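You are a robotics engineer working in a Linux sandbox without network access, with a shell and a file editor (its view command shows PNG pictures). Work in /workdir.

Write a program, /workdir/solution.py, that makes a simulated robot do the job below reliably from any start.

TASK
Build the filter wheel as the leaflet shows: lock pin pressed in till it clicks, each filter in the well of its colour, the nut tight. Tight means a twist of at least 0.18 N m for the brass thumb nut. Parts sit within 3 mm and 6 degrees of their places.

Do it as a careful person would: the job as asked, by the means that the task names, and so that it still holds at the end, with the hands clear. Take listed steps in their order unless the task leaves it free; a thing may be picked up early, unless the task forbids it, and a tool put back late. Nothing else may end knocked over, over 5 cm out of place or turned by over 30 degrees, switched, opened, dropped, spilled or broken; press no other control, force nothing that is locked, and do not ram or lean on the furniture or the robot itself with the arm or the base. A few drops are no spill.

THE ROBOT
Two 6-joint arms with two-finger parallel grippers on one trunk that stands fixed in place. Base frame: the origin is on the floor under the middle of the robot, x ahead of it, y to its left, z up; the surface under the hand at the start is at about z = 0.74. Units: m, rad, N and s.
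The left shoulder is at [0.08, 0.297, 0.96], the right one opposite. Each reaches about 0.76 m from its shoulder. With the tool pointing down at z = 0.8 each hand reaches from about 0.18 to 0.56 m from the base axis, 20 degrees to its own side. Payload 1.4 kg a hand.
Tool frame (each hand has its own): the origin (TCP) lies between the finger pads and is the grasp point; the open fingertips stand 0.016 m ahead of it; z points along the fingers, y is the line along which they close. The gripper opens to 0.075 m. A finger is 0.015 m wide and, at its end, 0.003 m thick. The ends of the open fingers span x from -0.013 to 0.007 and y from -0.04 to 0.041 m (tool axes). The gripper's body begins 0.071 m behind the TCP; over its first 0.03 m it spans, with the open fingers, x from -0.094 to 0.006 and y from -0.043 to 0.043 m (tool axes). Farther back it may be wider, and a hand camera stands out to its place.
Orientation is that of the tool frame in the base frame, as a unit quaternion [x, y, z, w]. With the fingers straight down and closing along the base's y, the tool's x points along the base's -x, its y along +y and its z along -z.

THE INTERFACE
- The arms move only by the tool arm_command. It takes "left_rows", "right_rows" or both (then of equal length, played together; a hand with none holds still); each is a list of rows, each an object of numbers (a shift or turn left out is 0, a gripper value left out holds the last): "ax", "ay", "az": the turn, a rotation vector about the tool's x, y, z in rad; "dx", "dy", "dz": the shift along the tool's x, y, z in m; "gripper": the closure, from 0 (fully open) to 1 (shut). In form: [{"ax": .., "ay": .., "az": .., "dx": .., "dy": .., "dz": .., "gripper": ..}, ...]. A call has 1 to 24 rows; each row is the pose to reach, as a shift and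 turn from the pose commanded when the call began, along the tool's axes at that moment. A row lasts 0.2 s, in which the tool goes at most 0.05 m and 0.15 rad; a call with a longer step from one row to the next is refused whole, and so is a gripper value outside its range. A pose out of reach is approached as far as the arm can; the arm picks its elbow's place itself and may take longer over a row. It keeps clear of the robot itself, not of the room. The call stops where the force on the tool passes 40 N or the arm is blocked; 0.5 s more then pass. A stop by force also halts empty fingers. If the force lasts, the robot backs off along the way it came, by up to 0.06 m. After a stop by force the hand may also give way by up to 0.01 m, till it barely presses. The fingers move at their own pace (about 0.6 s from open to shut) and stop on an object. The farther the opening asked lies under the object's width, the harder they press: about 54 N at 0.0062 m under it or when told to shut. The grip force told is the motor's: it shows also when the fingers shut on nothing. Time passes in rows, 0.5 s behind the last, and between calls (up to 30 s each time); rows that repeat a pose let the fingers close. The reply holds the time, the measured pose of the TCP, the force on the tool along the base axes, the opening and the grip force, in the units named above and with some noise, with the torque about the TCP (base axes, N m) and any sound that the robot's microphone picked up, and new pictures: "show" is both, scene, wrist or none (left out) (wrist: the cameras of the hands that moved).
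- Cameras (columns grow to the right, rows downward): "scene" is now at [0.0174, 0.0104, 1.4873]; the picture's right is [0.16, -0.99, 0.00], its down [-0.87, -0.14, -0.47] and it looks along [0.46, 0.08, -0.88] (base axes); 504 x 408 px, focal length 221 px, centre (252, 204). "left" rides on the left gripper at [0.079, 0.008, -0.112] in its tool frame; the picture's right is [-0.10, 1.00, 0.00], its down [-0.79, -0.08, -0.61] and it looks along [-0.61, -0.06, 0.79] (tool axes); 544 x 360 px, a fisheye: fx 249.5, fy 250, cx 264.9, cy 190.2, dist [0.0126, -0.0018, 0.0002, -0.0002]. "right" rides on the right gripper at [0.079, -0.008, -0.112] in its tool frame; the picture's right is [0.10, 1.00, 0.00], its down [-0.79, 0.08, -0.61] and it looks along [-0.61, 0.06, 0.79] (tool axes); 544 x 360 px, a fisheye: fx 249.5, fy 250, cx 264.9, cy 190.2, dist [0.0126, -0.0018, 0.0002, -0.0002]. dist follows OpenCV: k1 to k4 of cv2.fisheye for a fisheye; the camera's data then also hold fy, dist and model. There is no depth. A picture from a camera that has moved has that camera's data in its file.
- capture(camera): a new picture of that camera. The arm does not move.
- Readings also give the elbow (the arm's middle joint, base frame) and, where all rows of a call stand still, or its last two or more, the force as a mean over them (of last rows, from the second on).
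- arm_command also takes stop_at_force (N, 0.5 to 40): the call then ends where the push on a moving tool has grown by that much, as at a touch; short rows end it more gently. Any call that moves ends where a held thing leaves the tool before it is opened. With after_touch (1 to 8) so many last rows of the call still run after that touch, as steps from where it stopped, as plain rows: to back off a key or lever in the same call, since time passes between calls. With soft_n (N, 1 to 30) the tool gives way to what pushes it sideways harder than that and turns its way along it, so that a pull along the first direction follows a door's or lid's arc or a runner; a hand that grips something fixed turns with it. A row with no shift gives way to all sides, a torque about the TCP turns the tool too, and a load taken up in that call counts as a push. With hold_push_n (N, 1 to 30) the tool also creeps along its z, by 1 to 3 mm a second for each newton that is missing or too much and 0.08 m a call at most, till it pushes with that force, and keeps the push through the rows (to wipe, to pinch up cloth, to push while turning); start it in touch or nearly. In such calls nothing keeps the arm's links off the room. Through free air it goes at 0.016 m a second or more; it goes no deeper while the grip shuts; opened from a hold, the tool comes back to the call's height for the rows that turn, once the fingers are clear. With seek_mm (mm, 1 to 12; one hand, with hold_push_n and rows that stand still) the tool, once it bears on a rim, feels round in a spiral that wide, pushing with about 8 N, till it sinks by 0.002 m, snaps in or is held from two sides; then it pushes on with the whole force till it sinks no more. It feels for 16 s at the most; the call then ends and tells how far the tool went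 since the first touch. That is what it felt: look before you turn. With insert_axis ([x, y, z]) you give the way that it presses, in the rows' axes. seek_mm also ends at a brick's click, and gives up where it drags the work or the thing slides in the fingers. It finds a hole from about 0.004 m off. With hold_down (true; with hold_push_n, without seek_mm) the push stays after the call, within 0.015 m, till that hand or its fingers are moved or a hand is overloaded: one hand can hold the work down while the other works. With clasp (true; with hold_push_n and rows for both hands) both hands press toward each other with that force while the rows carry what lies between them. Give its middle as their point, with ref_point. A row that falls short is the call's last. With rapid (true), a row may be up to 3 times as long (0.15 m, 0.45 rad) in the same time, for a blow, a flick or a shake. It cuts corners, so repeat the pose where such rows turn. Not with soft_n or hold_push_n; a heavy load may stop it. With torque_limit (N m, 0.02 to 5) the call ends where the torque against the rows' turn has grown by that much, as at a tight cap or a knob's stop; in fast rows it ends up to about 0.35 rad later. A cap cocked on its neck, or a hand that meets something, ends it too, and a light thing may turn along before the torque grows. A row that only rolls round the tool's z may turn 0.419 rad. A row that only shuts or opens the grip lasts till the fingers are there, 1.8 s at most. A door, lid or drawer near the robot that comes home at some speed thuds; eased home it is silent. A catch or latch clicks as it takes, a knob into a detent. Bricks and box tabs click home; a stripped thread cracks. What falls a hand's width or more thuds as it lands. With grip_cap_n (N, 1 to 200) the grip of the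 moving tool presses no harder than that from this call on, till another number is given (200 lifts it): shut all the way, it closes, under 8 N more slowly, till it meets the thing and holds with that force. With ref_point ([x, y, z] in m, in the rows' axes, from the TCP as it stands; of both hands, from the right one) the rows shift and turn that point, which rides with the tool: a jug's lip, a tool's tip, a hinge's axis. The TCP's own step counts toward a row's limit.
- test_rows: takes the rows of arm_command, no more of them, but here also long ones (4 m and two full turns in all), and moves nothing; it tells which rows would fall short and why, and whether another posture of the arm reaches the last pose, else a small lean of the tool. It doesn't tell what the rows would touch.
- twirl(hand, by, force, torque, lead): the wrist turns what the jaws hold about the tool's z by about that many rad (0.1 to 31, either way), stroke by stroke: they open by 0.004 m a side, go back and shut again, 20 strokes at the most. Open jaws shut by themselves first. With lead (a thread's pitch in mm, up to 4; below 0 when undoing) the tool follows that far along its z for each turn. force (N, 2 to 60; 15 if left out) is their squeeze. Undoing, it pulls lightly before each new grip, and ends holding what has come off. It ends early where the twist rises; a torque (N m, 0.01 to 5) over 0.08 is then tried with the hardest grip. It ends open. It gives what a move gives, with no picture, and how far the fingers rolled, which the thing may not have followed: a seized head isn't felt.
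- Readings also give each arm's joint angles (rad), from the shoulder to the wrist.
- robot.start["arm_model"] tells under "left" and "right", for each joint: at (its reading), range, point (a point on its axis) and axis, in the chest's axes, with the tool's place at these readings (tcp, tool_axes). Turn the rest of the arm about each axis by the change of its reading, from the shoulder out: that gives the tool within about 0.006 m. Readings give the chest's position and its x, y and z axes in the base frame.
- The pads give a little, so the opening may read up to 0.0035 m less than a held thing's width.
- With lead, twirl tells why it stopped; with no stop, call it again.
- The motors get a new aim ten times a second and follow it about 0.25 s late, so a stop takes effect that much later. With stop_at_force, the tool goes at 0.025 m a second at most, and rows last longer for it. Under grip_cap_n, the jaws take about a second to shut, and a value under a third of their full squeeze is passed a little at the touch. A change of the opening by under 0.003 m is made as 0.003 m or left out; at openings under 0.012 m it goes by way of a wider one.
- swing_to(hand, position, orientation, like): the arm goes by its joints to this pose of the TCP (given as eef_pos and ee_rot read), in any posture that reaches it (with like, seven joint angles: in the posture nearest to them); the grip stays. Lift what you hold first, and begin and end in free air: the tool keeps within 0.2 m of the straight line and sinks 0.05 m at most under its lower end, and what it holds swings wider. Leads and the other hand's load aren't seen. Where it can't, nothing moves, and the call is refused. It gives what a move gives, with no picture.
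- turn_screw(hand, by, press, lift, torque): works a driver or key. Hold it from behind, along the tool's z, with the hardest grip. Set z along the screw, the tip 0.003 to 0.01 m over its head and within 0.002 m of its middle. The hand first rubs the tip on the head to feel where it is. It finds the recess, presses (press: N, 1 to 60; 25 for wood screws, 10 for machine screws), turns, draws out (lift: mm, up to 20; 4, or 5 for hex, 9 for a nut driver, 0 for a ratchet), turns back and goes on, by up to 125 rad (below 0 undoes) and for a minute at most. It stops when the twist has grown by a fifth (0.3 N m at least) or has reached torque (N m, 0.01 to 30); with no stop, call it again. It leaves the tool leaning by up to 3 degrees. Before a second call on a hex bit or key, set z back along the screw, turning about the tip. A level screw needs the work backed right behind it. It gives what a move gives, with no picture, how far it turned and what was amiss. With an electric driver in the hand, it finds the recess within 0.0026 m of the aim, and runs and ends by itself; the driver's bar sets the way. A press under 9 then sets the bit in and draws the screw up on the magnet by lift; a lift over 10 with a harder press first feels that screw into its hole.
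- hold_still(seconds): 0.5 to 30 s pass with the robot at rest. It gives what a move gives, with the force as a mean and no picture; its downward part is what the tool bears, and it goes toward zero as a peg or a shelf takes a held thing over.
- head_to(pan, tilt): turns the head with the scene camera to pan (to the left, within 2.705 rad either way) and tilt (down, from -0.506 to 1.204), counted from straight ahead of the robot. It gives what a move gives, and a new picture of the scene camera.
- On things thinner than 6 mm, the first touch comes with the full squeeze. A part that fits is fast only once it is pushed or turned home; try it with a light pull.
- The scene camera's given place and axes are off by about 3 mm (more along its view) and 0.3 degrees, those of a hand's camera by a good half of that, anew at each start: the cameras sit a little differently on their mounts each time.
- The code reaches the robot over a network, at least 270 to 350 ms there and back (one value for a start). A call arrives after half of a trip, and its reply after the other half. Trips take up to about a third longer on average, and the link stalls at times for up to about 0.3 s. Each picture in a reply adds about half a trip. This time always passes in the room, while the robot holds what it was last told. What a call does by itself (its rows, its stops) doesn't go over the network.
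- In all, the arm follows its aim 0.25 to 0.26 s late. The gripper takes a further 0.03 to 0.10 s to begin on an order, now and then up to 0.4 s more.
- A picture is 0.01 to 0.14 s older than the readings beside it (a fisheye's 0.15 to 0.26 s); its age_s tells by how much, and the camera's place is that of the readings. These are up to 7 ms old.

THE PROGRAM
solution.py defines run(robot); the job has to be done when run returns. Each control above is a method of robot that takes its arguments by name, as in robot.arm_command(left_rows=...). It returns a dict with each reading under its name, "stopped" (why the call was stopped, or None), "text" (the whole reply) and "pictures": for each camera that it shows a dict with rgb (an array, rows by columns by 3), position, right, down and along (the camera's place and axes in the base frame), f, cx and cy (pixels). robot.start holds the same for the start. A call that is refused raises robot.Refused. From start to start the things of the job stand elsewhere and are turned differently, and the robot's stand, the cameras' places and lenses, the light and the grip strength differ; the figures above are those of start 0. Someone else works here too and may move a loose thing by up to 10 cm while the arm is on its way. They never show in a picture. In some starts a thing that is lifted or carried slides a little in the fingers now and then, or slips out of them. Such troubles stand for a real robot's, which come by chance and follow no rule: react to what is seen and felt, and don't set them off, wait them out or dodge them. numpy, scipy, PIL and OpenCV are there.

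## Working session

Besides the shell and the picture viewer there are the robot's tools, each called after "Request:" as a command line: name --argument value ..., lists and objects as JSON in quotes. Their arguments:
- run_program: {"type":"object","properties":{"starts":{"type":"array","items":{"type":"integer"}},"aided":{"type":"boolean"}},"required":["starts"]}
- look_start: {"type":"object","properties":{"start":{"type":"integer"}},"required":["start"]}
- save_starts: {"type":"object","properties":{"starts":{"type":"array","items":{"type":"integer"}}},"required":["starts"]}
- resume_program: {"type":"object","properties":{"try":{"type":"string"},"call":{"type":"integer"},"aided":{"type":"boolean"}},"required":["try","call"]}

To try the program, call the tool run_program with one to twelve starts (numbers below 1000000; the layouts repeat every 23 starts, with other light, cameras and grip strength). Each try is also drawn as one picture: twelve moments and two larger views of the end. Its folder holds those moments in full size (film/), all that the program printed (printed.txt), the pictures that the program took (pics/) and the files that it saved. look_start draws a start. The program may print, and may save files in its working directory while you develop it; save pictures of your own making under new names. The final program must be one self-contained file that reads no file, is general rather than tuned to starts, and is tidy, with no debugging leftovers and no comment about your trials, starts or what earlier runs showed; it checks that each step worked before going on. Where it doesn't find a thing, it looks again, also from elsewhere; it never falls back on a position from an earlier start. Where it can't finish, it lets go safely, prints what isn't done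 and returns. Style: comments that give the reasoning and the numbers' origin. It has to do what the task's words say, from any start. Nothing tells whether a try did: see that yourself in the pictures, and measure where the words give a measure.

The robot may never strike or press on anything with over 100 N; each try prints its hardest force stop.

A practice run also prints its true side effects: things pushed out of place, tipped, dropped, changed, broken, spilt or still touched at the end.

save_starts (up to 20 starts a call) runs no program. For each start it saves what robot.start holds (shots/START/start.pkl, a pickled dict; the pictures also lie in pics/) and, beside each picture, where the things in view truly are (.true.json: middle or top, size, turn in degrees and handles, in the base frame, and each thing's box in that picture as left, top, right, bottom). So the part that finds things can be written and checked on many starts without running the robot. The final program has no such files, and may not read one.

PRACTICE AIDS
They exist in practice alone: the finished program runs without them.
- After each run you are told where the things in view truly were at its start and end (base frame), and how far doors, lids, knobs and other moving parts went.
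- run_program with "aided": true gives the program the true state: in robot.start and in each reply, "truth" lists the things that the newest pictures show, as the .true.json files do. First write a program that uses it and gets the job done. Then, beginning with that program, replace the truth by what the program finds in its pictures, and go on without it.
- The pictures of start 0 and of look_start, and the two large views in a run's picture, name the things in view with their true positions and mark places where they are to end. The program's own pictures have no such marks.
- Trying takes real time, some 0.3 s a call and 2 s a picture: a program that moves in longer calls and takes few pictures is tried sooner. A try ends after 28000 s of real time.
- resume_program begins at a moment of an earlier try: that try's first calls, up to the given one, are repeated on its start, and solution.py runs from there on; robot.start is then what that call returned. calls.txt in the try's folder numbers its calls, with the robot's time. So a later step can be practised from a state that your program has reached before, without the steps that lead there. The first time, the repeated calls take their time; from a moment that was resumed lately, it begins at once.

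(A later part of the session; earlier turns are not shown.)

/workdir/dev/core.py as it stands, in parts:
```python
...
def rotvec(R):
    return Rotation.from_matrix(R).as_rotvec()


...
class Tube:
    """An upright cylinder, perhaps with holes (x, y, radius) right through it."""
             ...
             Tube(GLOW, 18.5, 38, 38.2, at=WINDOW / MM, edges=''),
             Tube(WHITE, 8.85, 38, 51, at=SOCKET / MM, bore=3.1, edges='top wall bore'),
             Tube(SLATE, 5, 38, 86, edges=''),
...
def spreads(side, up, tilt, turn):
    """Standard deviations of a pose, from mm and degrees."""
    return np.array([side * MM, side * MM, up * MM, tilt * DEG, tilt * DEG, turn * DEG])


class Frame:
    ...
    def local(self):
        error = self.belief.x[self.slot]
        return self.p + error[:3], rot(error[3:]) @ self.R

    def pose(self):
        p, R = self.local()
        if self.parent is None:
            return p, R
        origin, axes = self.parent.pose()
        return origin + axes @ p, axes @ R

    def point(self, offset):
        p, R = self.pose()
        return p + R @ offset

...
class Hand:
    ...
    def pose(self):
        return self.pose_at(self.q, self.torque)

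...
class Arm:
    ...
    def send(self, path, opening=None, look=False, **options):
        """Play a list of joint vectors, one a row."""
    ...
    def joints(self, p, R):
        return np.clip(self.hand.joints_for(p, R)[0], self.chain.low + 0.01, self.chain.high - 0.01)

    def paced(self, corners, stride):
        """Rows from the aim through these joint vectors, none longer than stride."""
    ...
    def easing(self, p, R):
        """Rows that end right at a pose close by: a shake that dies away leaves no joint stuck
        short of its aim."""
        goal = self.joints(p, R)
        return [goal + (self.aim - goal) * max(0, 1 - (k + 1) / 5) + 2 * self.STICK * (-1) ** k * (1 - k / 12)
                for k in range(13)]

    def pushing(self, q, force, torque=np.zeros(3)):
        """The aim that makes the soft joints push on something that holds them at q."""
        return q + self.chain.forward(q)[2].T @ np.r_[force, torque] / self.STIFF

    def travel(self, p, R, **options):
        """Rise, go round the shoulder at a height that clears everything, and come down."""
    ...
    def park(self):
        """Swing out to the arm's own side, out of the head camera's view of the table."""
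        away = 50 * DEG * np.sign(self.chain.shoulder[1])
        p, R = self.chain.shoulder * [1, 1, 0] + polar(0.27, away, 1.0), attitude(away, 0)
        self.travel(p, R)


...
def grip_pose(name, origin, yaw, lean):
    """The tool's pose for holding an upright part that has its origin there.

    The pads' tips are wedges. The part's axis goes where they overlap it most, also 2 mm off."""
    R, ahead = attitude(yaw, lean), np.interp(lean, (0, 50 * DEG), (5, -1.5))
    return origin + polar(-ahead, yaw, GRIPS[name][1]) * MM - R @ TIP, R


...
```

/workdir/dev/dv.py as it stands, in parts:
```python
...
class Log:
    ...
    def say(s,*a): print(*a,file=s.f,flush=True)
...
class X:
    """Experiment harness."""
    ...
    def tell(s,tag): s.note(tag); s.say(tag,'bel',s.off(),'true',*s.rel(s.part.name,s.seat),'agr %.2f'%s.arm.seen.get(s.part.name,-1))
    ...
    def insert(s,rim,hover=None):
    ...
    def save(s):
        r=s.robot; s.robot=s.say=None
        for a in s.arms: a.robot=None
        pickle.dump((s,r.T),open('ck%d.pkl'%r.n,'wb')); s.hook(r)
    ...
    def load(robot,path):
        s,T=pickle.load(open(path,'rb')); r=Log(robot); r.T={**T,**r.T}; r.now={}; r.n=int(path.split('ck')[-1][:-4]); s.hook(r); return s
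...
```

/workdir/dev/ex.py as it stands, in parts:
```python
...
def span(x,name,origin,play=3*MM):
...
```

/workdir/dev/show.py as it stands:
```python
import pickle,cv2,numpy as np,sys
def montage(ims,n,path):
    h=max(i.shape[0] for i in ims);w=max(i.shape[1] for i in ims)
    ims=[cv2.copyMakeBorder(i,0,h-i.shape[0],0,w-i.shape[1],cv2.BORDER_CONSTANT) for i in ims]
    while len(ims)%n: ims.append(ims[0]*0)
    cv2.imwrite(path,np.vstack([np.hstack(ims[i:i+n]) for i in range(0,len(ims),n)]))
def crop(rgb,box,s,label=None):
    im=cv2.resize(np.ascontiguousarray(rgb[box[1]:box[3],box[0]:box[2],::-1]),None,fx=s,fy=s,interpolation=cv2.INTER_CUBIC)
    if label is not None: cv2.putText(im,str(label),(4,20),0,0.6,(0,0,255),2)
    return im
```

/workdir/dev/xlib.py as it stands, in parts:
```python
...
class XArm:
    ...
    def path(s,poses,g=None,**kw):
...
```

```bash
cd /workdir && sed -n 290,560p src/c_vision.py
```

```text
        return agreement, np.stack(np.meshgrid(shifts, shifts), -1)

    def edges(self, scene, k):
        """Points on the visible edges of the scene's k-th body, in its own axes, with their
        tangents and the step in colour to be expected across them."""
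        body, p, R = scene[k]
        eye = self.camera.pose()[0]
        origin = (eye - p) @ R
        pixel = max(np.linalg.norm(body.middle - origin), 0.12) / self.lens.f[0]
        found = []
        for j, solid in enumerate(body.solids):
            for points, tangents, outward, rounding, name in solid.curves(4 * pixel):
                sight = unit(points - origin)
                side = unit(np.cross(sight, tangents))
                if outward is None:     # a wall's outline: where the line of sight grazes it
                    back = rounding / np.linalg.norm(np.cross(points - origin, tangents), axis=1)[:, None]
                    side = side * np.sqrt(np.maximum(1 - back ** 2, 0)) - back * np.cross(tangents, side)
                else:                   # a rounded edge: its outline if it has one, else its middle
                    facing = np.sum(side * outward, axis=1, keepdims=True)
                    side = np.where(np.abs(facing) > 0.7, side * np.sign(facing), outward)
                slack = np.full((len(points), 1), 0 if outward is None else rounding)
                found.append(np.hstack([points + rounding * side, tangents, slack]))
                self.tags += [(body.name, j, name)] * len(points)
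        points, tangents, slack = np.split(np.vstack(found), [3, 6], axis=1)
        world = p + points @ R.T
        pixels, normals, _ = self.across(world, tangents @ R.T)
        aside = normals * (1.2 + 0.5 * slack / pixel)
        depth, colour, _ = cast(scene, eye, self.rays(np.vstack([pixels, pixels - aside, pixels + aside])))
        _, before, after = np.split(colour, 3)
        contrast = np.linalg.norm(np.sqrt(after) - np.sqrt(before), axis=1)
        keep = depth[:len(points)] > np.linalg.norm(world - eye, axis=1) - 1.5 * MM - 1.5 * slack[:, 0]
        keep &= self.inside(pixels) & (contrast > 0.2)
        self.tags = [t for t, ok in zip(self.tags, keep) if ok]
        return points[keep], tangents[keep], unit(after - before)[keep]

    def across(self, points, tangents):
        """Pixels of edge points, the edge's normals there, and pixels per metre along those."""
        slopes = self.slopes(points)
        normals = unit(np.einsum('nij,nj->ni', slopes, tangents))[:, ::-1] * [-1, 1]
        return self.project(points), normals, np.einsum('ni,nij->nj', normals, slopes)

    def measure(self, body, points, tangents, steps, reach):
        """Find the edges within reach px: sensitivities, misses in px, and trust (0 to 1)."""
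        p, R = body.pose()
        world = p + points @ R.T
        pixels, normals, slopes = self.across(world, tangents @ R.T)
        offsets = np.arange(-reach - 1, reach + 1.01, 0.25)
        track = pixels[:, None] + offsets[:, None] * normals[:, None]
        along = (normals[:, ::-1] * [-1, 1])[:, None]
        profile = sum(sample(self.light, track + k * along, cv2.INTER_CUBIC) for k in (-1, 0, 1)) / 3
        rise = np.einsum('nsc,nc->ns', profile[:, 4:] - profile[:, :-4], steps)
        before, peak, after = rise[:, :-2], rise[:, 1:-1], rise[:, 2:]
        offsets = offsets[3:-3]
        score = np.where((peak >= before) & (peak > after), peak, 0) * np.exp(-(offsets / reach) ** 2)
        best = np.arange(len(points)), score.argmax(1)
        a, b, c = before[best], peak[best], after[best]
        miss = offsets[best[1]] + 0.125 * np.clip((a - c) / (a - 2 * b + c - 1e-9), -1, 1)
        # Grain grows about as the root of the brightness.
        strength = np.maximum(b, 0) * (score[best] > 0) / np.sqrt(np.abs(profile).mean((1, 2)) + 0.02)
        return self.sensitivity(body, world, slopes), miss, np.clip(strength / 0.25 - 0.2, 0, 1)


class World:
    """The parts, the hands and the cameras, as far as the pictures have shown them."""

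    LYING = spreads(10, 0.1, 0.1, 10)       # on the table, place known roughly

    def __init__(self, start):
        self.belief = Belief()
        self.table = Frame(self.belief, None, TABLE * EZ, np.eye(3), spreads(0, 2, 0, 0))
        self.head = Frame(self.belief, None, np.zeros(3), np.eye(3), np.zeros(6))
        self.hands = {side: Hand(self.belief, start, side) for side in ('left', 'right')}
        self.parts = {name: Body(self.belief, name) for name in SHAPES}
        self.offers = {}

    def head_view(self, picture):
        self.head.put(None, picture['position'], camera_axes(picture), spreads(3, 4, 0.3, 0.3))
        return View(picture, self.head)

    def scene(self, view=None):
        things = [part for part in self.parts.values() if part.known]
        if view is not None and view.camera.parent is not None:
            things.append(view.camera.parent)
        return [(thing, *thing.pose()) for thing in things]

    @staticmethod
    def resting(name, place, yaw):
        """A part's pose on the table; the pin lies on the side of its head."""
        if name != 'pin':
            return np.array([*place[:2], 0]), rot(yaw * EZ)
        R = rot(yaw * EZ) @ rot(-90 * DEG * EY)
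        return np.array([*place[:2], 7 * MM]) - R @ SHAPES['pin'][0].middle, R

    def lay(self, part, place, yaw):
        part.put(self.table, *self.resting(part.name, place, yaw), self.LYING)
        part.known, part.loose = True, self.LYING

    def candidates(self, view, part, low, high):
        """Search a rectangle of the table for a part: a list of (agreement, place, yaw)."""
        eye, top = view.camera.pose()[0], self.table.pose()[0]
        height = top[2] + (7 * MM if part.name == 'pin' else part.middle[2] * (part.name != 'leaflet'))
        yaws = np.arange(0, 360, 10 if part.name in ('lamp', 'turret', 'pin') else 360) * DEG
        if part.name == 'leaflet':
            yaws = np.arange(-18, 19, 3) * DEG
        masks = [thing for thing in self.scene(view) if thing[0].name in ('floor', 'hand')]

        def template(place, yaw, others=()):
            p, R = self.resting(part.name, place, yaw)
            return view.template([(part, p + top, R), *others], 0)

        def peaks(place, drawn, reach, count):
            agreement, shifts = view.match(*drawn[:3], reach)
            tops = (agreement == cv2.dilate(agreement, np.ones((5, 5)))) & (agreement > 0.25)
            order = np.argsort(-agreement[tops])[:count]
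            rays = view.rays(view.project(np.array([*place[:2], height])) + shifts[tops][order])
            return zip(agreement[tops][order], eye + rays * (height - eye[2]) / rays[:, 2:])

        # A part looks much the same over a tile that is a quarter of its distance wide.
        tile = 0.25 * np.linalg.norm(np.r_[(low + high) / 2, height] - eye)
        counts = np.ceil((high - low) / tile).astype(int)
        rough = []
        for index in np.ndindex(*counts):
            place = low + (np.array(index) + 0.5) * (high - low) / counts
            drawn = [d for d in (template(place, yaw) for yaw in yaws[::3]) if d is not None]
            drawn = [d for d in drawn if d[0].shape == drawn[0][0].shape]
            if drawn:
                blend = drawn[0][0], np.mean([d[1] for d in drawn], 0), np.max([d[2] for d in drawn], 0)
                scale = np.abs(view.slopes(np.array([[*place, height]]))[0, :, :2]).sum(1).max()
                rough += [(score, spot) for score, spot in peaks(place, blend, 0.55 * tile * scale, 3)
                          if np.all((spot[:2] > low) & (spot[:2] < high))]
        found, tried = [], []
        for _, spot in sorted(rough, key=lambda entry: -entry[0]):
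            if len(tried) < (3 if len(yaws) > 1 else 6) and all(
                    np.linalg.norm(spot - old) > part.span for old in tried):
                tried.append(spot)
                drawn = [(template(spot, yaw, masks), yaw) for yaw in yaws]
                fits = [(*peak, yaw) for d, yaw in drawn if d is not None
                        for peak in peaks(spot, d, 0.12 * np.ptp(d[0][0, :, 0]) + 2, 1)]
                found += [max(fits, key=lambda fit: fit[0])] if fits else []
        return sorted(found, key=lambda entry: -entry[0])

    def find_table_edge(self, view):
        """The table's front edge is the step from dark to bright that runs along the base's y."""
        x, y = np.meshgrid(np.arange(0.12, 0.5, 0.002), np.arange(-0.25, 0.45, 0.01))
        ground = sample(view.light, view.project(np.dstack([x, y, np.full_like(x, TABLE)])))
        profile = np.median(np.minimum(ground.mean(2), 0.6), axis=0)
        edge = x[0, 2 + np.argmax(profile[4:] - profile[:-4])]
        self.lay(self.parts['floor'], (edge + 5 * MM, 0), 0)

    def survey(self, view):
        """Find the parts not yet known anywhere within the arms' reach."""
        if not self.parts['floor'].known:
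            self.find_table_edge(view)
        low, high = np.array([self.parts['floor'].p[0] - 0.01, -0.5]), np.array([0.85, 0.75])
        for name in ('lamp', 'turret', 'leaflet'):
            part = self.parts[name]
            found = [] if part.known else self.candidates(view, part, low, high)
            self.offers[name] = found
            if found and found[0][0] > 0.45:
                self.lay(part, *found[0][1:])
        # The small parts resemble each other, so the spots are shared out among them as a whole.
        wanted, spots, offers = [part for part in self.parts.values() if not part.known], [], {}
        for i, part in enumerate(wanted):
            self.offers[part.name] = self.candidates(view, part, low, high)
            for agreement, place, yaw in self.offers[part.name]:
                if agreement > 0.45 and self.room(place[None], part)[0] > 0:
                    near = [j for j, spot in enumerate(spots) if np.linalg.norm(spot - place) < 16 * MM]
                    spots += [] if near else [place]
                    offers.setdefault((i, near[0] if near else len(spots) - 1), (agreement, place, yaw))
        worth = np.zeros((len(wanted), len(spots)))
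        for pair, offer in offers.items():
            worth[pair] = offer[0] ** 3
        for pair in zip(*linear_sum_assignment(-worth)):
            if pair in offers:
                self.lay(wanted[pair[0]], *offers[pair][1:])
        return self.observe(view)

    def room(self, points, *apart):
        """How far each point is from the nearest known thing, those named left out."""
        room = np.full(len(points), np.inf)
        centre = points.mean(0)
        extent = np.linalg.norm(points - centre, axis=1).max()
        for body, p, R in self.scene():
            near = np.linalg.norm(p + R @ body.middle - centre) < body.span + extent + 0.05
            if near and body not in apart and body.name != 'floor':
                local = (points - p) @ R
                room = np.minimum(room, np.min([solid.gap(local) for solid in body.solids], axis=0))
        return room

    def observe(self, view):
        """Bring the belief into line with a picture.

        Gives each part's agreement with it, for the parts that should be in plain view."""
        belief, scene = self.belief, self.scene(view)
        agreements, spotted = {}, {}
        for k, (body, p, R) in enumerate(scene):
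            drawn = None if body.name in ('hand', 'floor', 'leaflet') else view.template(scene, k)
            if drawn is None or drawn[3] < 0.3:
                continue
            centre = (p + R @ body.middle)[None]
            H = view.sensitivity(body, np.repeat(centre, 2, 0), view.slopes(centre)[0])
            free = H[:, body.slot] * body.loose
            sigma = np.sqrt(np.linalg.eigvalsh(H @ belief.P @ H.T)[-1])
            agreement, shifts = view.match(*drawn[:3], min(3 * sigma + 0.5 * np.linalg.norm(free) + 4, 70))
            best = np.unravel_index(agreement.argmax(), agreement.shape)
            agreements[body.name] = agreement[best]
            if agreement[best] > 0.5:
                step = shifts[0, 1, 0] - shifts[0, 0, 0]
                spotted[body] = H, shifts[best], 0.6 * step + 0.1 * np.linalg.norm(shifts[best]) + 0.3
        self.sort_out(spotted)
        prior = belief.x.copy()
        if spotted:
            H, miss, sigma = (np.concatenate([entry[i] * np.ones((2, 1) if i == 0 else 2)
                                              for entry in spotted.values()]) for i in range(3))
            belief.solve(prior, H, miss, sigma ** -2.0)
        bodies = list(spotted) + [thing[0] for thing in scene if thing[0].name == 'hand']
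        P = belief.P
        for reaches in ((5, 3.5), (2.5, 2, 1.5)):
            scene, outlines, self.tags = self.scene(view), {}, {}
            for k, (body, _, _) in enumerate(scene):
                if body in bodies:
                    view.tags = []
                    outline = view.edges(scene, k)
                    if len(outline[0]) >= 6:
                        outlines[body], self.tags[body] = outline, view.tags
            for reach in reaches if outlines else ():
                rows, self.last = [], {}
                for body, outline in outlines.items():
                    H, miss, trust = view.measure(body, *outline, reach)
                    self.last[body] = outline, miss, trust
                    # The errors along one outline hang together: it counts as 12 to 30 points.
                    share = min(1, (30 if body.span > 0.06 else 12) / len(miss))
                    rows.append((H, miss, share * trust / (0.3 ** 2 + (0.9 * miss / reach) ** 2)))
                P = belief.solve(prior, *map(np.concatenate, zip(*rows)))
        belief.P = P
        return agreements

    def sort_out(self, spotted):
        """A part found where the others don't allow it has been moved: free its place."""
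        freed = []
        while spotted:
            bodies = list(spotted)
            H = np.vstack([spotted[body][0] for body in bodies])
            miss = np.concatenate([spotted[body][1] for body in bodies])
            noise = np.repeat([spotted[body][2] ** 2 for body in bodies], 2)
            inverse = np.linalg.inv(H @ self.belief.P @ H.T + np.diag(noise))
            pull = (inverse @ miss).reshape(-1, 2)
            odd = [v @ np.linalg.solve(inverse[2 * i:2 * i + 2, 2 * i:2 * i + 2], v) for i, v in enumerate(pull)]
            if max(odd) < 11:       # chi-square with two degrees of freedom, 99.6 %
                return
            body = bodies[int(np.argmax(odd))]
            if body in freed:
                del spotted[body]
            else:
                freed.append(body)
                self.belief.loosen(body.slot, body.loose)
```

```bash
cd /workdir && cat dev/dv.py dev/ex.py && cat solution.py && cat L && ls runs | tail -30
```

```text
import sys,pickle,time; sys.path.insert(0,'/workdir/dev')
from core import *
from show import montage
np.set_printoptions(linewidth=200,suppress=True,precision=2)
NAMES={'filter viewer lamp':'lamp','filter turret':'turret','brass collar':'collar','opal diffuser':'diffuser','lock pin':'pin','pin holder':'holder','keeper ring':'keeper','thick washer':'washer','brass thumb nut':'nut',**{c+' filter cell':c for c in TINTS}}
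def truth(T):
    o={}
    for t in T:
        if t['name'] in NAMES:
            n=NAMES[t['name']]; c=np.array(t['centre'],float)
            if n=='turret': c=c-polar(.01,t['yaw']*DEG)
            if n=='lamp': c=c-polar(.002,t['yaw']*DEG)
            o[n]=dict(c=c,yaw=t['yaw'],tilt=t['tilt'],z=t['foot_top_z'])
    return o
MID=dict(lamp=52,turret=17,collar=7,diffuser=6,pin=17,holder=10,keeper=7,washer=5,nut=7.5,**{c:8 for c in TINTS})
def centre(b): return b.point(MID[b.name]*MM*EZ)
def overlay(W,view,rgb,s=2,label=None):
    im=cv2.resize(np.ascontiguousarray(rgb[...,::-1]),None,fx=s,fy=s,interpolation=cv2.INTER_CUBIC)
    for b,(o,miss,trust) in getattr(W,'last',{}).items():
        p,R=b.pose()
        for u,m,t in zip(view.project(p+o[0]@R.T),miss,trust):
            c=(255,0,0) if t<.3 else (0,255,0) if abs(m)<.6 else (0,0,255)
            x,y=np.round((u+.5)*s-.5).astype(int); cv2.circle(im,(int(x),int(y)),1 if s>2 else 0,c,-1)
    if label: cv2.putText(im,str(label),(4,20),0,0.6,(0,0,255),2)
    return im
class Log:
    """Wraps the robot: logs every call, keeps the truth and the pictures."""
    def __init__(s,robot):
        s.r=robot; s.f=open('log.txt','a'); s.start=robot.start; s.Refused=robot.Refused; s.T=truth(robot.start.get('truth') or []); s.n=0; s.rec=[]
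    def say(s,*a): print(*a,file=s.f,flush=True)
    def __getattr__(s,name):
        fn=getattr(s.r,name)
        def call(**kw):
            r=fn(**kw); s.n+=1
            if isinstance(r,dict):
                s.now=truth(r.get('truth') or []); s.T.update(s.now)
                txt=' | '.join(l for l in r['text'].split('\n') if l.strip() and 'joints allow' not in l and not l.startswith(('left_','right_','chest','head pan','t:','truth','pictures')))
                o={k:(len(v) if k.endswith('rows') else v) for k,v in kw.items()}
                side='left' if 'left_rows' in kw or kw.get('hand')=='left' else 'right'
                o.pop('show',0); o.pop('insert_axis',0); o.pop('position',0); o.pop('orientation',0); o.pop('like',0); o.pop('hand',0)
                s.say('  #%d'%s.n,name.replace('arm_command',''),*['%s=%s'%(k.replace('_rows',''),v) for k,v in o.items()],'t',r.get('t'),'F',r.get(side+'_ft_force'),'open',r.get(side+'_opening'),r.get(side+'_finger_force'),'STOP %s'%r['stopped'] if r.get('stopped') else '',txt[:600])
            return r
        return call
def lay_truth(W,T):
    for n,b in W.parts.items():
        if n in T: W.lay(b,T[n]['c'],T[n]['yaw']*DEG)
class X:
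    """Experiment harness."""
    def __init__(s,robot):
        s.robot=Log(robot); s.say=s.robot.say; s.W=World(robot.start); s.arms=[Arm(s.robot,s.W,k) for k in('left','right')]; s.P=s.W.parts; s.lamp=s.P['lamp']
    def note(s,tag=''):
        a=s.arm; r=a.reply; s.robot.rec.append((tag,a.side,a.aim.copy(),a.hand.q.copy(),r.get(a.side+'_mean force') or r[a.side+'_ft_force'],r[a.side+'_ft_torque'])); pickle.dump(s.robot.rec,open('rec.pkl','wb'))
    def begin(s):
        for a in s.arms: a.park()
        v=s.W.head_view(s.robot.head_to(pan=.15,tilt=1.0)['pictures']['scene']); s.W.find_table_edge(v); lay_truth(s.W,s.robot.T); s.W.observe(v)
    def err(s,n): return ((centre(s.P[n])-s.robot.T[n]['c'])*1e3).round(1)
    def rel(s,n,seat=np.zeros(3)):
        T=s.robot.T; return (rot(-T['lamp']['yaw']*DEG*EZ)@(T[n]['c']-T['lamp']['c']*[1,1,0]-TABLE*EZ-MID[n]*MM*EZ)*1e3-seat*1e3).round(1),T[n]['tilt'],round(wrap((T[n]['yaw']-T['lamp']['yaw'])*DEG)/DEG),'' if n in s.robot.now else 'old'
    def pick(s,name,seat,how=None):
        part=s.P[name]; w=GRIPS[name][0]*MM; say=s.say
        arm,lean,y0,y1=how or plan(s.arms,part,s.lamp.point(seat)); say('PICK',name,arm.side,lean/DEG,y0/DEG,y1/DEG)
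        if getattr(s,'arm',arm) is not arm: s.arm.park()
        s.arm,s.lean,s.y1,s.part,s.seat,s.w=arm,lean,y1,part,seat,w
        def at(up):
            p,R=grip_pose(name,part.pose()[0],y0,lean); return p+up*EZ,R
        arm.travel(*at(.06),opening=w+2*PLAY,look=True); say('seen',{k:round(float(v),2) for k,v in arm.seen.items()},s.err(name))
        arm.move(*at(.025),look=True); say(s.err(name),(arm.hand.pose()[0]-at(.025)[0])*1e3)
        arm.send(arm.easing(*at(0))); say(s.err(name),(arm.hand.pose()[0]-at(0)[0])*1e3)
        arm.send([arm.aim]*4,opening=0,look=True); say('closed',s.err(name),(arm.hand.pose()[0]-at(0)[0])*1e3)
        part.attach(arm.hand,spreads(.5,.5,.5,.5)); part.loose=spreads(2,2,3,3)
        arm.move(*at(.03),look=True); say('lifted',arm.seen.get(name),s.err(name),s.robot.T[name]['tilt'],part.pose()[1][:2,2]/DEG,'in hand',part.local()[0]*1e3)
    def to(s,up,side=np.zeros(3)):
        p,R=s.part.local(); R1=attitude(s.y1,s.lean); R1=rot(np.cross(R1@R[:,2],EZ))@R1
        return s.lamp.point(s.seat+side)+up*EZ-R1@p,R1
    def off(s): return ((s.part.pose()[0]-s.lamp.point(s.seat))@s.lamp.pose()[1]*1e3).round(1)
    def tell(s,tag): s.note(tag); s.say(tag,'bel',s.off(),'true',*s.rel(s.part.name,s.seat),'agr %.2f'%s.arm.seen.get(s.part.name,-1))
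    def seek(s,mm=4,n=10,look=True):
        a=s.arm; r=a.send([a.aim]*1,look=look,seek_mm=mm,hold_push_n=n,insert_axis=(-EZ@a.hand.pose()[1]).tolist()); a.aim=a.hand.q.copy(); return r
    def insert(s,rim,hover=None):
        a=s.arm; a.travel(*s.to(hover or rim+.018),look=True); s.tell('hover')
        a.send(a.easing(*s.to(rim+.010)),look=True); s.tell('low')
        u=a.pushing(a.hand.q,EZ)-a.hand.q; lag=a.aim-a.hand.q; wt=u@lag/(u@u); s.say('weight %.2f'%wt,lag*1e3,(lag-wt*u)*1e3)
        for k in range(5):
            deep=max(rim-.008,0); rows=[q+wt*u for q in a.easing(*s.to(rim+.0005))]; q=a.joints(*s.to(deep)); end=a.pushing(q,(wt-2.5)*EZ)
            a.send(rows+[rows[-1]+(end-rows[-1])*f for f in(.2,.4,.6,.8,1)],look=True); s.tell(' try %d'%k)
            if s.off()[2]<(rim-min(rim/2,.004))*1e3: break
            a.move(*s.to(rim+.012),stride=.01,look=True); s.tell(' up')
        if deep>0:
            a.send(a.paced(a.straight(a.hand.pose(),s.to(0))+[a.pushing(a.joints(*s.to(0)),-2.5*EZ)],.008),look=True); s.tell(' down')
        a.send([a.hand.q.copy()])
    def save(s):
        r=s.robot; s.robot=s.say=None
        for a in s.arms: a.robot=None
        pickle.dump((s,r.T),open('ck%d.pkl'%r.n,'wb')); s.hook(r)
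    def hook(s,r):
        s.robot=r; s.say=r.say
        for a in s.arms: a.robot=r
    @staticmethod
    def load(robot,path):
        s,T=pickle.load(open(path,'rb')); r=Log(robot); r.T={**T,**r.T}; r.now={}; r.n=int(path.split('ck')[-1][:-4]); s.hook(r); return s
    def release(s,parent=None,play=.008):
        a=s.arm; s.part.attach(parent or s.lamp,spreads(.5,.5,.5,.5)); a.send([a.aim]*3,opening=s.w+play,look=True); s.tell('opened')
        p,R=a.hand.pose(); a.move(p+.06*EZ,R,look=True); s.tell('left')

def guarded(fn):
    def run(robot):
        import traceback
        try: fn(robot)
        except Exception: open('log.txt','a').write(traceback.format_exc()); print('EXC')
    return run
from dv import *
def span(x,name,origin,play=3*MM):
    best=None
    for arm,lean in itertools.product(x.arms,np.array([0,10,20,30,40])*DEG):
        rad=heading(origin-arm.chain.shoulder); ys=np.arange(-120,121,5)*DEG; ok=[]
        for y in ys:
            p,R=grip_pose(name,origin,rad+y,lean); ok.append(arm.hand.joints_for(p,R)[1]>.05 and clearance(x.W,p,R,GRIPS[name][0]*MM+2*play,x.P[name])>1*MM)
        for good,g in itertools.groupby(range(len(ys)),lambda i:ok[i]):
            g=list(g)
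            if good and (best is None or ys[g[-1]]-ys[g[0]]-2*lean>best[0]): best=ys[g[-1]]-ys[g[0]]-2*lean,arm,lean,rad+ys[g[0]],rad+ys[g[-1]]
    return best[1:]
def align(x):
    t=x.P['turret']; o=lambda: t.pose()[0]; miss=lambda: wrap(heading(x.lamp.pose()[1][:,0])-heading(t.pose()[1][:,0]))
    a,lean,lo,hi=span(x,'turret',o()); x.say('span',a.side,lean/DEG,lo/DEG,hi/DEG,'miss',miss()/DEG)
    if x.arm is not a: x.arm.park()
    x.arm=a
    for k in range(5):
        m=miss(); x.say('miss',m/DEG)
        if abs(m)<.4*DEG: break
        d=np.clip(m,lo-hi+.1,hi-lo-.1); y0=(lo+hi-d)/2; G=lambda y,up=0: grip_pose('turret',o()+up*EZ,y,lean)
        a.travel(*G(y0,.03),opening=.042,look=True); a.send(a.easing(*G(y0))); a.send([a.aim]*4,opening=0,look=True); x.tell('gripped')
        t.attach(a.hand,spreads(.3,.3,.2,.3)); oo=x.lamp.point(x.seat); G=lambda y,up=0: grip_pose('turret',oo+up*EZ,y,lean)
        a.send(a.paced([a.joints(*G(y0+d*f)) for f in np.linspace(0,1,20)],.03),look=True); x.tell('turned'); y=y0+d
        if d==m:
            for j in range(4):
                x.say('  miss',miss()/DEG)
                if abs(miss())<.3*DEG: break
                y+=miss(); a.send([a.joints(*G(y))]*2,look=True)
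        t.attach(x.lamp,spreads(.3,.3,.2,.3)); a.send([a.aim]*3,opening=.042); a.move(*G(y,.035),look=True); x.tell('let go')
CORN=np.array([[6.6,0,16.8],[-6.9,0,13.8]])*MM
def pin_pose(part,lean):
    p,A=part.pose(); z=unit(A[:,2]*[1,1,0]); R=attitude(heading(z*-np.sign(lean)),lean); c=CORN@R.T
    head=part.point(24*MM*EZ)
    return head+z*(-7*MM-np.min(c@z))+EZ*(-5.5*MM-c[:,2].min()),R
def pin_plan(x):
    part=x.P['pin']; out=[]; seat=x.lamp.point(SOCKET+4.2*MM*EZ)
    for arm,lean in itertools.product(x.arms,np.array([-44,-42,-40,-37,-34,44,47,50])*DEG):
        p,R=pin_pose(part,lean); m=arm.hand.joints_for(p,R)[1]; c=clearance(x.W,p,R,.024,part)
        ph=(part.pose()[0]-p)@R; l2=lean-np.sign(lean)*90*DEG; best=None
        for y in np.arange(-120,121,10)*DEG:
            y+=heading(seat-arm.chain.shoulder); R2=attitude(y,l2); p2=seat-R2@ph
            m2=arm.hand.joints_for(p2,R2)[1]
            if m2>.05:
                c2=clearance(x.W,p2,R2,.022,part); s=min(m2,.5)+100*min(c2,.008)
                if c2>0 and (best is None or s>best[0]): best=s,y,m2,c2
        x.say('  ',arm.side,round(lean/DEG),'m %.2f c %.1f'%(m,c*1e3),best and np.array(best)*[1,1/DEG,1,1e3])
        if m>.05 and c>0 and best: out.append((best[0]+min(m,.5)+100*min(c,.008),arm,lean,l2,best[1]))
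    return max(out,key=lambda o:o[0])[1:]
def pin_pick(x):
    part=x.P['pin']; a,lean,l2,y1=pin_plan(x); say=x.say; say('PIN',a.side,lean/DEG,y1/DEG)
    if x.arm is not a: x.arm.park()
    x.arm,x.lean,x.y1,x.part,x.seat,x.w=a,l2,y1,part,SOCKET+4.2*MM*EZ,.014
    def at(up): p,R=pin_pose(part,lean); return p+up*EZ,R
    a.travel(*at(.05),opening=.024,look=True); say(a.seen,x.err('pin'),heading(-part.pose()[1][:,2])/DEG,x.robot.T['pin'])
    a.move(*at(.018),look=True); say(x.err('pin'),heading(-part.pose()[1][:,2])/DEG)
    a.send(a.easing(*at(0)),look=True); say(x.err('pin'),(a.hand.pose()[0]-at(0)[0])*1e3)
    a.send([a.aim]*4,opening=0,look=True); say('closed',x.err('pin'),a.hand.opening)
    part.attach(a.hand,spreads(.5,.5,1,1)); part.loose=spreads(2,2,3,3)
    a.move(*at(.03),look=True); say('lifted',a.seen.get('pin'),x.err('pin'),x.robot.T['pin'],part.pose()[1][:,2],'in hand',part.local()[0]*1e3)
import sys; sys.path.insert(0,'/workdir/dev')
from ex import *
@guarded
def run(robot):
    x=X.load(robot,'/workdir/runs/018_start0/ck171.pkl'); say=x.say
    x.P['washer'].put(x.lamp,87*MM*EZ,np.eye(3),spreads(.5,.5,.2,0)); x.P['nut'].p+=[.003,.001,0]
    x.W.belief.fade(x.P['nut'].slot,np.zeros(6),spreads(.01,.01,.01,.01)); x.P['nut'].p[:2]=[.704,-.15]
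    for k in range(3):
        x.pick('nut',97*MM*EZ); a=x.arm
        if a.hand.opening>.02: a.travel(*x.to(.025),look=True); x.tell('hover')
        if a.hand.opening>.02: break
        x.W.lay(x.part,x.robot.T['nut']['c'],0); a.park(); x.robot.head_to(pan=.15,tilt=1); x.W.lay(x.part,x.robot.T['nut']['c'],0); say(x.robot.T['nut'])
    a.send([a.pushing(q,.6*EZ) for q in a.easing(*x.to(.017))],look=True); x.tell('low')
    rows=[a.pushing(q,.6*EZ) for q in a.easing(*x.to(.008))]; end=a.pushing(a.joints(*x.to(.003)),-2*EZ)
    a.send(rows+[rows[-1]+(end-rows[-1])*f for f in(.2,.4,.6,.8,1)],look=True); x.tell('try'); x.save()
    a.send([a.pushing(a.hand.q,-5*EZ)]*2,look=True); x.tell('5N')
    a.send([a.hand.q.copy()]); x.release(); x.save()
#!/bin/bash
# prints a run's log without plain calls; -a keeps them
f=$(ls -d /workdir/runs/$1* | head -1)/log.txt
if [ "$2" = -a ]; then cut -c1-220 $f; else grep -v -E '^  #[0-9]+  (left|right)=[0-9]+ t [^S|]*[0-9] +$' $f | cut -c1-220; fi
006_start0
007_start0
008_start1
008_start2
008_start3
008_start4
008_start5
008_start6
008_start7
008_start8
009_start0
009_start1
010_start0
011_start0
012_start0
013_start1
013_start2
013_start3
013_start4
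014_start2
015_start1
015_start2
015_start4
016_start0
017_start0
018_start0
019_start0
020_start0
021_start0
022_start0
```

View /workdir/start0/pics/000_scene.png

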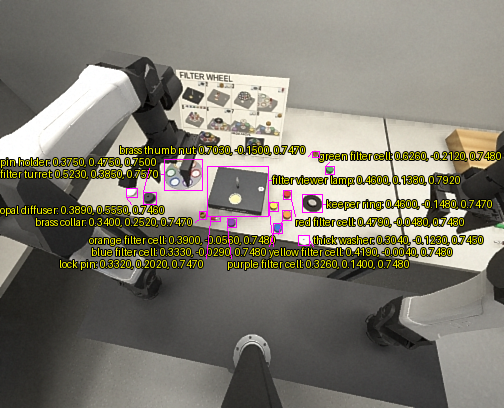

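```bash
cd /workdir && ./L 022 -a | tail -30; ls runs/022_start0 runs/022_start0/pics | head -50; cat dev/mont.py
```

```text
PICK nut right 50.0 13.119624169236019 47.75820630471428
  #172  left=15 t 523.5 F [1.2, 1.3, 1.1] open 0.0438 0.0  
  #173  right=24 t 529.2 F [0.1, -0.4, 1.2] open 0.0377 0.0  
seen {'nut': 0.76} [ 1.  -0.   0.4]
  #174  right=4 t 531.1 F [0.1, -0.6, -0.1] open 0.0377 0.0  
[ 1.  -0.   0.4] [2.46 2.29 4.83]
  #175  right=13 t 534.8 F [-0.8, 0.3, 0.7] open 0.0377 0.0  
[ 1.  -0.   0.4] [0.07 0.21 0.13]
  #176  right=6 t 537.1 F [0.0, -0.8, 0.0] open 0.0264 54.1  
closed [ 1.  -0.  -0.6] [-0.12 -0.32 -0.14]
  #177  right=4 t 539.0 F [0.0, -0.1, -0.7] open 0.0264 54.1  
lifted 0.79686457 [2.  0.5 1.1] 2 [1.94 0.65] in hand [ 8.5  -0.09 17.11]
  #178  right=17 t 543.5 F [0.2, 1.8, -0.8] open 0.0261 53.9  
hover bel [ 3.8 -3.6 13.3] true [ 4.  -3.  10.5] 1 -147  agr 0.69
  #179  right=15 t 547.9 F [0.3, 0.2, 0.0] open 0.0261 53.8  
low bel [-0.2  0.6 17. ] true [ 0.   1.  13.5] 0 -147  agr 0.70
  #180  right=20 t 553.4 F [0.6, -1.9, 5.1] open 0.0261 54.0  
try bel [-0.1  0.4 10. ] true [0.  0.  6.5] 5 -148  agr 0.65
  #181  right=4 t 555.6 F [-0.1, -1.4, 4.8] open 0.0261 53.9  
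5N bel [0.1 0.4 9.9] true [0.  0.  6.5] 5 -148  agr 0.65
  #182  right=1 t 557.2 F [-2.8, -3.1, 2.0] open 0.0261 53.8  
  #183  right=5 t 559.3 F [1.0, 0.1, 0.7] open 0.0362 0.1  
opened bel [-0.2  0.   8.8] true [0.  0.  5.5] 0 -148  agr 0.62
  #184  right=6 t 561.9 F [0.1, -0.3, 0.5] open 0.0362 0.1  
left bel [ 0.4 -0.5  8.8] true [0.  0.  5.5] 0 -148  agr 0.71
runs/022_start0:
calls.txt
ck180.pkl
ck184.pkl
film
film.png
log.txt
pics
printed.txt
rec.pkl
solution.py

runs/022_start0/pics:
219_left.json
219_left.png
221_right.json
221_right.png
222_right.json
222_right.png
224_right.json
224_right.png
225_right.json
225_right.png
226_right.json
226_right.png
227_right.json
227_right.png
229_right.json
229_right.png
230_right.json
230_right.png
232_right.json
232_right.png
233_right.json
233_right.png
import sys,cv2,glob; sys.path.insert(0,'/workdir/dev')
from show import montage
# usage: mont.py run n1 n2 ... [-c x0,y0,x1,y1] [-s scale] [-n cols]
a=sys.argv[1:]; o={'-c':None,'-s':'1','-n':'3'}
for k in list(o):
    if k in a: i=a.index(k); o[k]=a[i+1]; del a[i:i+2]
run=glob.glob('/workdir/runs/%s*'%a[0])[0]; ims=[]
for n in a[1:]:
    for f in sorted(glob.glob(run+'/pics/%03d_*.png'%int(n))):
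        im=cv2.imread(f)
        if o['-c']: x0,y0,x1,y1=map(int,o['-c'].split(',')); im=im[y0:y1,x0:x1]
        s=float(o['-s']); im=cv2.resize(im,None,fx=s,fy=s,interpolation=cv2.INTER_CUBIC if s>=1 else cv2.INTER_AREA)
        cv2.putText(im,f.split('/')[-1][:-4],(4,16),0,0.5,(0,0,255),1); ims.append(im)
montage(ims,int(o['-n']),'/workdir/tmp/a.png')
```

```bash
cd /workdir && cat > solution.py <<'E'
import sys; sys.path.insert(0,'/workdir/dev')
from ex import *
@guarded
def run(robot):
    x=X.load(robot,'/workdir/runs/022_start0/ck184.pkl'); say=x.say
    nut=x.P['nut']; nut.solids=[Tube(BRASS,14.1,4,15,bore=3.1,bevel=.3,edges='top wall bore'),Tube(BRASS,8.5,0,4,edges='')]
    nut.put(x.lamp,102.5*MM*EZ,np.eye(3),spreads(.5,1,.5,0))
    a,lean,lo,hi=span(x,'nut',nut.pose()[0]); say('span',a.side,lean/DEG,lo/DEG,hi/DEG)
    x.arm.park(); x.arm=a; lo+=.1; hi-=.1
    G=lambda y,up=0: grip_pose('nut',x.lamp.point(nut.local()[0]*EZ)+(up+.003)*EZ,y,lean)
    a.travel(*G(hi,.03),opening=.04,look=True); x.tell('above')
    for k in range(8):
        a.send(a.easing(*G(hi)),look=True); x.tell('at'); a.send([a.aim]*4,opening=0,look=True); x.tell('gripped')
        ys=np.linspace(hi,lo,5)
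        for y0,y1 in zip(ys,ys[1:]):
            a.send(a.paced([a.pushing(a.joints(*G(y)),-2*EZ) for y in np.linspace(y0,y1,8)],.03)+[a.pushing(a.joints(*G(y1)),-2*EZ)],look=True)
            R=a.hand.pose()[1]; lag=rotvec(G(y1)[1]@R.T)[2]/DEG
            say('   y %.0f lag %.1f'%(y1/DEG,lag),'dq',((a.aim-a.hand.q)*1e3).round(0),a.reply[a.side+'_ft_torque'],x.robot.T['nut'],x.robot.T['lamp']['yaw'])
            if abs(lag)>3: break
        if abs(lag)>3: x.save(); break
        a.send([a.hand.q.copy()]*3,opening=.04,look=True); x.tell('opened')
        a.send(a.paced([a.joints(*G(y)) for y in np.linspace(lo,hi,30)],.04),look=True); x.tell('back'); x.save()
E
echo ok
```

```text
ok
```

Request:
resume_program --try "022_start0" --call 184 --aided true

```text
start 0: the program ran to its end; ended at 862 s after 75 calls; force stops 0; side effects: none; picture: runs/023_start0/film.png
truly, at the start (base frame, m): filter viewer lamp middle [0.46, 0.138, 0.792], turned -90.0 degrees; opal diffuser middle [0.389, 0.555, 0.746], turned -51.0 degrees; brass collar middle [0.34, 0.252, 0.747], turned -180.0 degrees; filter turret middle [0.523, 0.385, 0.757], turned 8.0 degrees; red filter cell middle [0.479, -0.048, 0.748], turned 124.0 degrees; orange filter cell middle [0.39, -0.056, 0.748], turned -25.0 degrees; yellow filter cell middle [0.419, -0.004, 0.748], turned 89.0 degrees; green filter cell middle [0.626, -0.212, 0.748], turned -44.0 degrees; blue filter cell middle [0.333, -0.029, 0.748], turned 163.0 degrees; purple filter cell middle [0.326, 0.14, 0.748], turned 173.0 degrees; keeper ring middle [0.46, -0.148, 0.747], turned 44.0 degrees; thick washer middle [0.304, -0.123, 0.745], turned -109.0 degrees; brass thumb nut middle [0.703, -0.15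, 0.747], turned 90.0 degrees; lock pin middle [0.332, 0.202, 0.747], turned -86.0 degrees; pin holder middle [0.375, 0.475, 0.75], turned -90.0 degrees
truly, at the end (base frame, m): filter viewer lamp middle [0.46, 0.138, 0.792], turned -90.0 degrees; filter turret middle [0.46, 0.13, 0.809], turned -90.0 degrees; red filter cell middle [0.407, 0.14, 0.804], turned 139.0 degrees; orange filter cell middle [0.433, 0.095, 0.804], turned -6.0 degrees; yellow filter cell middle [0.486, 0.095, 0.804], turned 103.0 degrees; green filter cell middle [0.512, 0.14, 0.804], turned -18.0 degrees; blue filter cell middle [0.486, 0.185, 0.804], turned -83.0 degrees; purple filter cell middle [0.434, 0.185, 0.804], turned 137.0 degrees; keeper ring middle [0.46, 0.139, 0.819], turned 70.0 degrees; thick washer middle [0.46, 0.14, 0.832], turned -61.0 degrees; brass thumb nut middle [0.697, -0.152, 0.747], turned 88.0 degrees; lock pin middle [0.46, 0.052, 0.798], turned -146.0 degrees; leaflet middle [0.742, 0.215, 0.873], turned -88.0 degrees
```

```bash
cd /workdir && ./L 023 | cut -c1-200 | head -70
```

```text
span left 0.0 -141.57511827163043 93.42488172836957
above bel [-0.  -0.   5.5] true [292.  237.  -97.5] 0 178  agr 0.33
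at bel [ 0.  -0.   5.5] true [292.  237.  -97.5] 0 178  agr 0.34
gripped bel [ 0.  -0.   5.5] true [292.  237.  -97.5] 0 178  agr 0.40
   y 32 lag -1.0 dq [ 9.  4.  3.  3.  8. -6.] [-0.03, -0.02, 0.03] {'c': array([ 0.7 , -0.15,  0.75]), 'yaw': 88.0, 'tilt': 0, 'z': [0.74, 0.755]} -90.0
   y -24 lag -1.0 dq [ 7. -4. 19. -7.  0. -9.] [-0.03, 0.03, -0.02] {'c': array([ 0.7 , -0.15,  0.75]), 'yaw': 88.0, 'tilt': 0, 'z': [0.74, 0.755]} -90.0
   y -80 lag -0.7 dq [ 4. -4. 20. -4. -3. -9.] [-0.03, 0.0, 0.02] {'c': array([ 0.7 , -0.15,  0.75]), 'yaw': 88.0, 'tilt': 0, 'z': [0.74, 0.755]} -90.0
   y -136 lag -0.3 dq [  3.  -2.  14.   2. -11.  -4.] [0.04, -0.02, 0.0] {'c': array([ 0.7 , -0.15,  0.75]), 'yaw': 88.0, 'tilt': 0, 'z': [0.74, 0.755]} -90.0
opened bel [-0.  -0.   5.5] true [292.  237.  -97.5] 0 178  agr 0.42
back bel [0.  0.  5.5] true [292.  237.  -97.5] 0 178  agr 0.38
at bel [-0.   0.   5.5] true [292.  237.  -97.5] 0 178  agr 0.37
gripped bel [-0.  -0.   5.5] true [292.  237.  -97.5] 0 178  agr 0.40
   y 32 lag -0.8 dq [ 7.  7. -2. 10.  6. -3.] [-0.04, 0.02, -0.02] {'c': array([ 0.7 , -0.15,  0.75]), 'yaw': 88.0, 'tilt': 0, 'z': [0.74, 0.755]} -90.0
   y -24 lag -0.8 dq [ 6.  0. 11. -1. -2. -6.] [-0.04, -0.02, -0.03] {'c': array([ 0.7 , -0.15,  0.75]), 'yaw': 88.0, 'tilt': 0, 'z': [0.74, 0.755]} -90.0
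   y -80 lag -0.6 dq [ 6.  3.  8.  8. -2. -5.] [-0.01, 0.02, 0.03] {'c': array([ 0.7 , -0.15,  0.75]), 'yaw': 88.0, 'tilt': 0, 'z': [0.74, 0.755]} -90.0
   y -136 lag -0.2 dq [  2.  -4.  16.   1. -11.  -4.] [-0.02, -0.01, 0.03] {'c': array([ 0.7 , -0.15,  0.75]), 'yaw': 88.0, 'tilt': 0, 'z': [0.74, 0.755]} -90.0
opened bel [-0.   0.   5.5] true [292.  237.  -97.5] 0 178  agr 0.42
back bel [-0.   0.   5.5] true [292.  237.  -97.5] 0 178  agr 0.35
at bel [ 0.  -0.   5.5] true [292.  237.  -97.5] 0 178  agr 0.36
gripped bel [0.  0.  5.5] true [292.  237.  -97.5] 0 178  agr 0.39
   y 32 lag -0.7 dq [ 8.  7. -4. 12.  7. -1.] [-0.05, -0.01, -0.05] {'c': array([ 0.7 , -0.15,  0.75]), 'yaw': 88.0, 'tilt': 0, 'z': [0.74, 0.755]} -90.0
   y -24 lag -0.7 dq [ 6.  4.  6.  2. -4. -5.] [-0.05, 0.0, 0.03] {'c': array([ 0.7 , -0.15,  0.75]), 'yaw': 88.0, 'tilt': 0, 'z': [0.74, 0.755]} -90.0
   y -80 lag -0.7 dq [  5. -10.  29. -10.  -5.  -8.] [-0.01, 0.01, 0.04] {'c': array([ 0.7 , -0.15,  0.75]), 'yaw': 88.0, 'tilt': 0, 'z': [0.74, 0.755]} -90.0
   y -136 lag -0.1 dq [  3.  -4.  16.   3. -10.  -1.] [-0.02, 0.07, 0.03] {'c': array([ 0.7 , -0.15,  0.75]), 'yaw': 88.0, 'tilt': 0, 'z': [0.74, 0.755]} -90.0
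opened bel [-0.  -0.   5.5] true [292.  237.  -97.5] 0 178  agr 0.42
back bel [-0.   0.   5.5] true [292.  237.  -97.5] 0 178  agr 0.36
at bel [-0.  -0.   5.5] true [292.  237.  -97.5] 0 178  agr 0.36
gripped bel [-0.   0.   5.5] true [292.  237.  -97.5] 0 178  agr 0.38
   y 32 lag -0.9 dq [ 7.  2.  6.  4.  5. -6.] [-0.03, 0.04, 0.03] {'c': array([ 0.7 , -0.15,  0.75]), 'yaw': 88.0, 'tilt': 0, 'z': [0.74, 0.755]} -90.0
   y -24 lag -0.8 dq [ 7. -1. 14. -3.  1. -5.] [-0.05, -0.02, 0.03] {'c': array([ 0.7 , -0.15,  0.75]), 'yaw': 88.0, 'tilt': 0, 'z': [0.74, 0.755]} -90.0
   y -80 lag -0.8 dq [ 7.  2. 10.  6.  1. -7.] [-0.03, 0.02, 0.02] {'c': array([ 0.7 , -0.15,  0.75]), 'yaw': 88.0, 'tilt': 0, 'z': [0.74, 0.755]} -90.0
   y -136 lag -0.1 dq [  4. -11.   9.  29.  -9.  -0.] [0.02, -0.04, 0.03] {'c': array([ 0.7 , -0.15,  0.75]), 'yaw': 88.0, 'tilt': 0, 'z': [0.74, 0.755]} -90.0
opened bel [-0.  -0.   5.5] true [292.  237.  -97.5] 0 178  agr 0.48
back bel [0.  0.  5.5] true [292.  237.  -97.5] 0 178  agr 0.36
at bel [0.  0.  5.5] true [292.  237.  -97.5] 0 178  agr 0.37
gripped bel [-0.  -0.   5.5] true [292.  237.  -97.5] 0 178  agr 0.40
   y 32 lag -0.8 dq [ 6. 12. -9. 16.  2. -5.] [-0.04, -0.02, 0.0] {'c': array([ 0.7 , -0.15,  0.75]), 'yaw': 88.0, 'tilt': 0, 'z': [0.74, 0.755]} -90.0
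   y -24 lag -0.8 dq [ 7.  0. 12. -4. -4. -5.] [-0.04, -0.04, 0.0] {'c': array([ 0.7 , -0.15,  0.75]), 'yaw': 88.0, 'tilt': 0, 'z': [0.74, 0.755]} -90.0
   y -80 lag -0.3 dq [ 6. -3. 19. -3. -7. -2.] [0.01, 0.02, 0.03] {'c': array([ 0.7 , -0.15,  0.75]), 'yaw': 88.0, 'tilt': 0, 'z': [0.74, 0.755]} -90.0
   y -136 lag -0.2 dq [  2.  -0.  11.   8. -10.  -3.] [0.01, 0.02, 0.03] {'c': array([ 0.7 , -0.15,  0.75]), 'yaw': 88.0, 'tilt': 0, 'z': [0.74, 0.755]} -90.0
opened bel [ 0.  -0.   5.5] true [292.  237.  -97.5] 0 178  agr 0.41
back bel [0.  0.  5.5] true [292.  237.  -97.5] 0 178  agr 0.37
at bel [ 0.  -0.   5.5] true [292.  237.  -97.5] 0 178  agr 0.36
gripped bel [ 0.  -0.   5.5] true [292.  237.  -97.5] 0 178  agr 0.38
   y 32 lag -0.7 dq [ 7.  6. -0. 10.  8. -4.] [-0.04, 0.01, 0.01] {'c': array([ 0.7 , -0.15,  0.75]), 'yaw': 88.0, 'tilt': 0, 'z': [0.74, 0.755]} -90.0
   y -24 lag -0.8 dq [ 8.  4.  6.  3.  1. -4.] [-0.01, 0.0, 0.03] {'c': array([ 0.7 , -0.15,  0.75]), 'yaw': 88.0, 'tilt': 0, 'z': [0.74, 0.755]} -90.0
   y -80 lag -0.4 dq [ 4. -2. 15. -0. -5. -4.] [-0.03, 0.04, 0.03] {'c': array([ 0.7 , -0.15,  0.75]), 'yaw': 88.0, 'tilt': 0, 'z': [0.74, 0.755]} -90.0
   y -136 lag -0.3 dq [  1.  -1.  12.   7. -11.  -7.] [-0.03, -0.01, 0.0] {'c': array([ 0.7 , -0.15,  0.75]), 'yaw': 88.0, 'tilt': 0, 'z': [0.74, 0.755]} -90.0
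opened bel [0.  0.  5.5] true [292.  237.  -97.5] 0 178  agr 0.41
back bel [-0.  -0.   5.5] true [292.  237.  -97.5] 0 178  agr 0.36
at bel [ 0.  -0.   5.5] true [292.  237.  -97.5] 0 178  agr 0.36
gripped bel [ 0.  -0.   5.5] true [292.  237.  -97.5] 0 178  agr 0.38
   y 32 lag -1.0 dq [ 6.  5.  2.  7.  5. -8.] [0.0, -0.02, 0.03] {'c': array([ 0.7 , -0.15,  0.75]), 'yaw': 88.0, 'tilt': 0, 'z': [0.74, 0.755]} -90.0
   y -24 lag -0.7 dq [ 7.  5.  5.  5.  2. -2.] [-0.01, 0.03, 0.06] {'c': array([ 0.7 , -0.15,  0.75]), 'yaw': 88.0, 'tilt': 0, 'z': [0.74, 0.755]} -90.0
   y -80 lag -0.6 dq [ 7. -6. 23. -7.  2. -5.] [-0.06, 0.0, 0.0] {'c': array([ 0.7 , -0.15,  0.75]), 'yaw': 88.0, 'tilt': 0, 'z': [0.74, 0.755]} -90.0
   y -136 lag -0.2 dq [ 3. -4. 20. -3. -8. -2.] [0.01, -0.01, 0.02] {'c': array([ 0.7 , -0.15,  0.75]), 'yaw': 88.0, 'tilt': 0, 'z': [0.74, 0.755]} -90.0
opened bel [-0.   0.   5.5] true [292.  237.  -97.5] 0 178  agr 0.42
back bel [0.  0.  5.5] true [292.  237.  -97.5] 0 178  agr 0.38
at bel [0.  0.  5.5] true [292.  237.  -97.5] 0 178  agr 0.35
gripped bel [0.  0.  5.5] true [292.  237.  -97.5] 0 178  agr 0.39
   y 32 lag -0.6 dq [ 7.  5.  2.  6.  6. -2.] [-0.06, 0.01, -0.02] {'c': array([ 0.7 , -0.15,  0.75]), 'yaw': 88.0, 'tilt': 0, 'z': [0.74, 0.755]} -90.0
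   y -24 lag -0.9 dq [ 7.  5.  3.  6.  1. -8.] [-0.02, -0.01, 0.0] {'c': array([ 0.7 , -0.15,  0.75]), 'yaw': 88.0, 'tilt': 0, 'z': [0.74, 0.755]} -90.0
   y -80 lag -0.3 dq [ 4. -1. 15. -1. -3. -2.] [-0.03, 0.03, 0.0] {'c': array([ 0.7 , -0.15,  0.75]), 'yaw': 88.0, 'tilt': 0, 'z': [0.74, 0.755]} -90.0
   y -136 lag -0.2 dq [ 3.  1. 10.  6. -8. -2.] [0.01, -0.01, 0.0] {'c': array([ 0.7 , -0.15,  0.75]), 'yaw': 88.0, 'tilt': 0, 'z': [0.74, 0.755]} -90.0
opened bel [0.  0.  5.5] true [292.  237.  -97.5] 0 178  agr 0.41
back bel [-0.  -0.   5.5] true [292.  237.  -97.5] 0 178  agr 0.37
```

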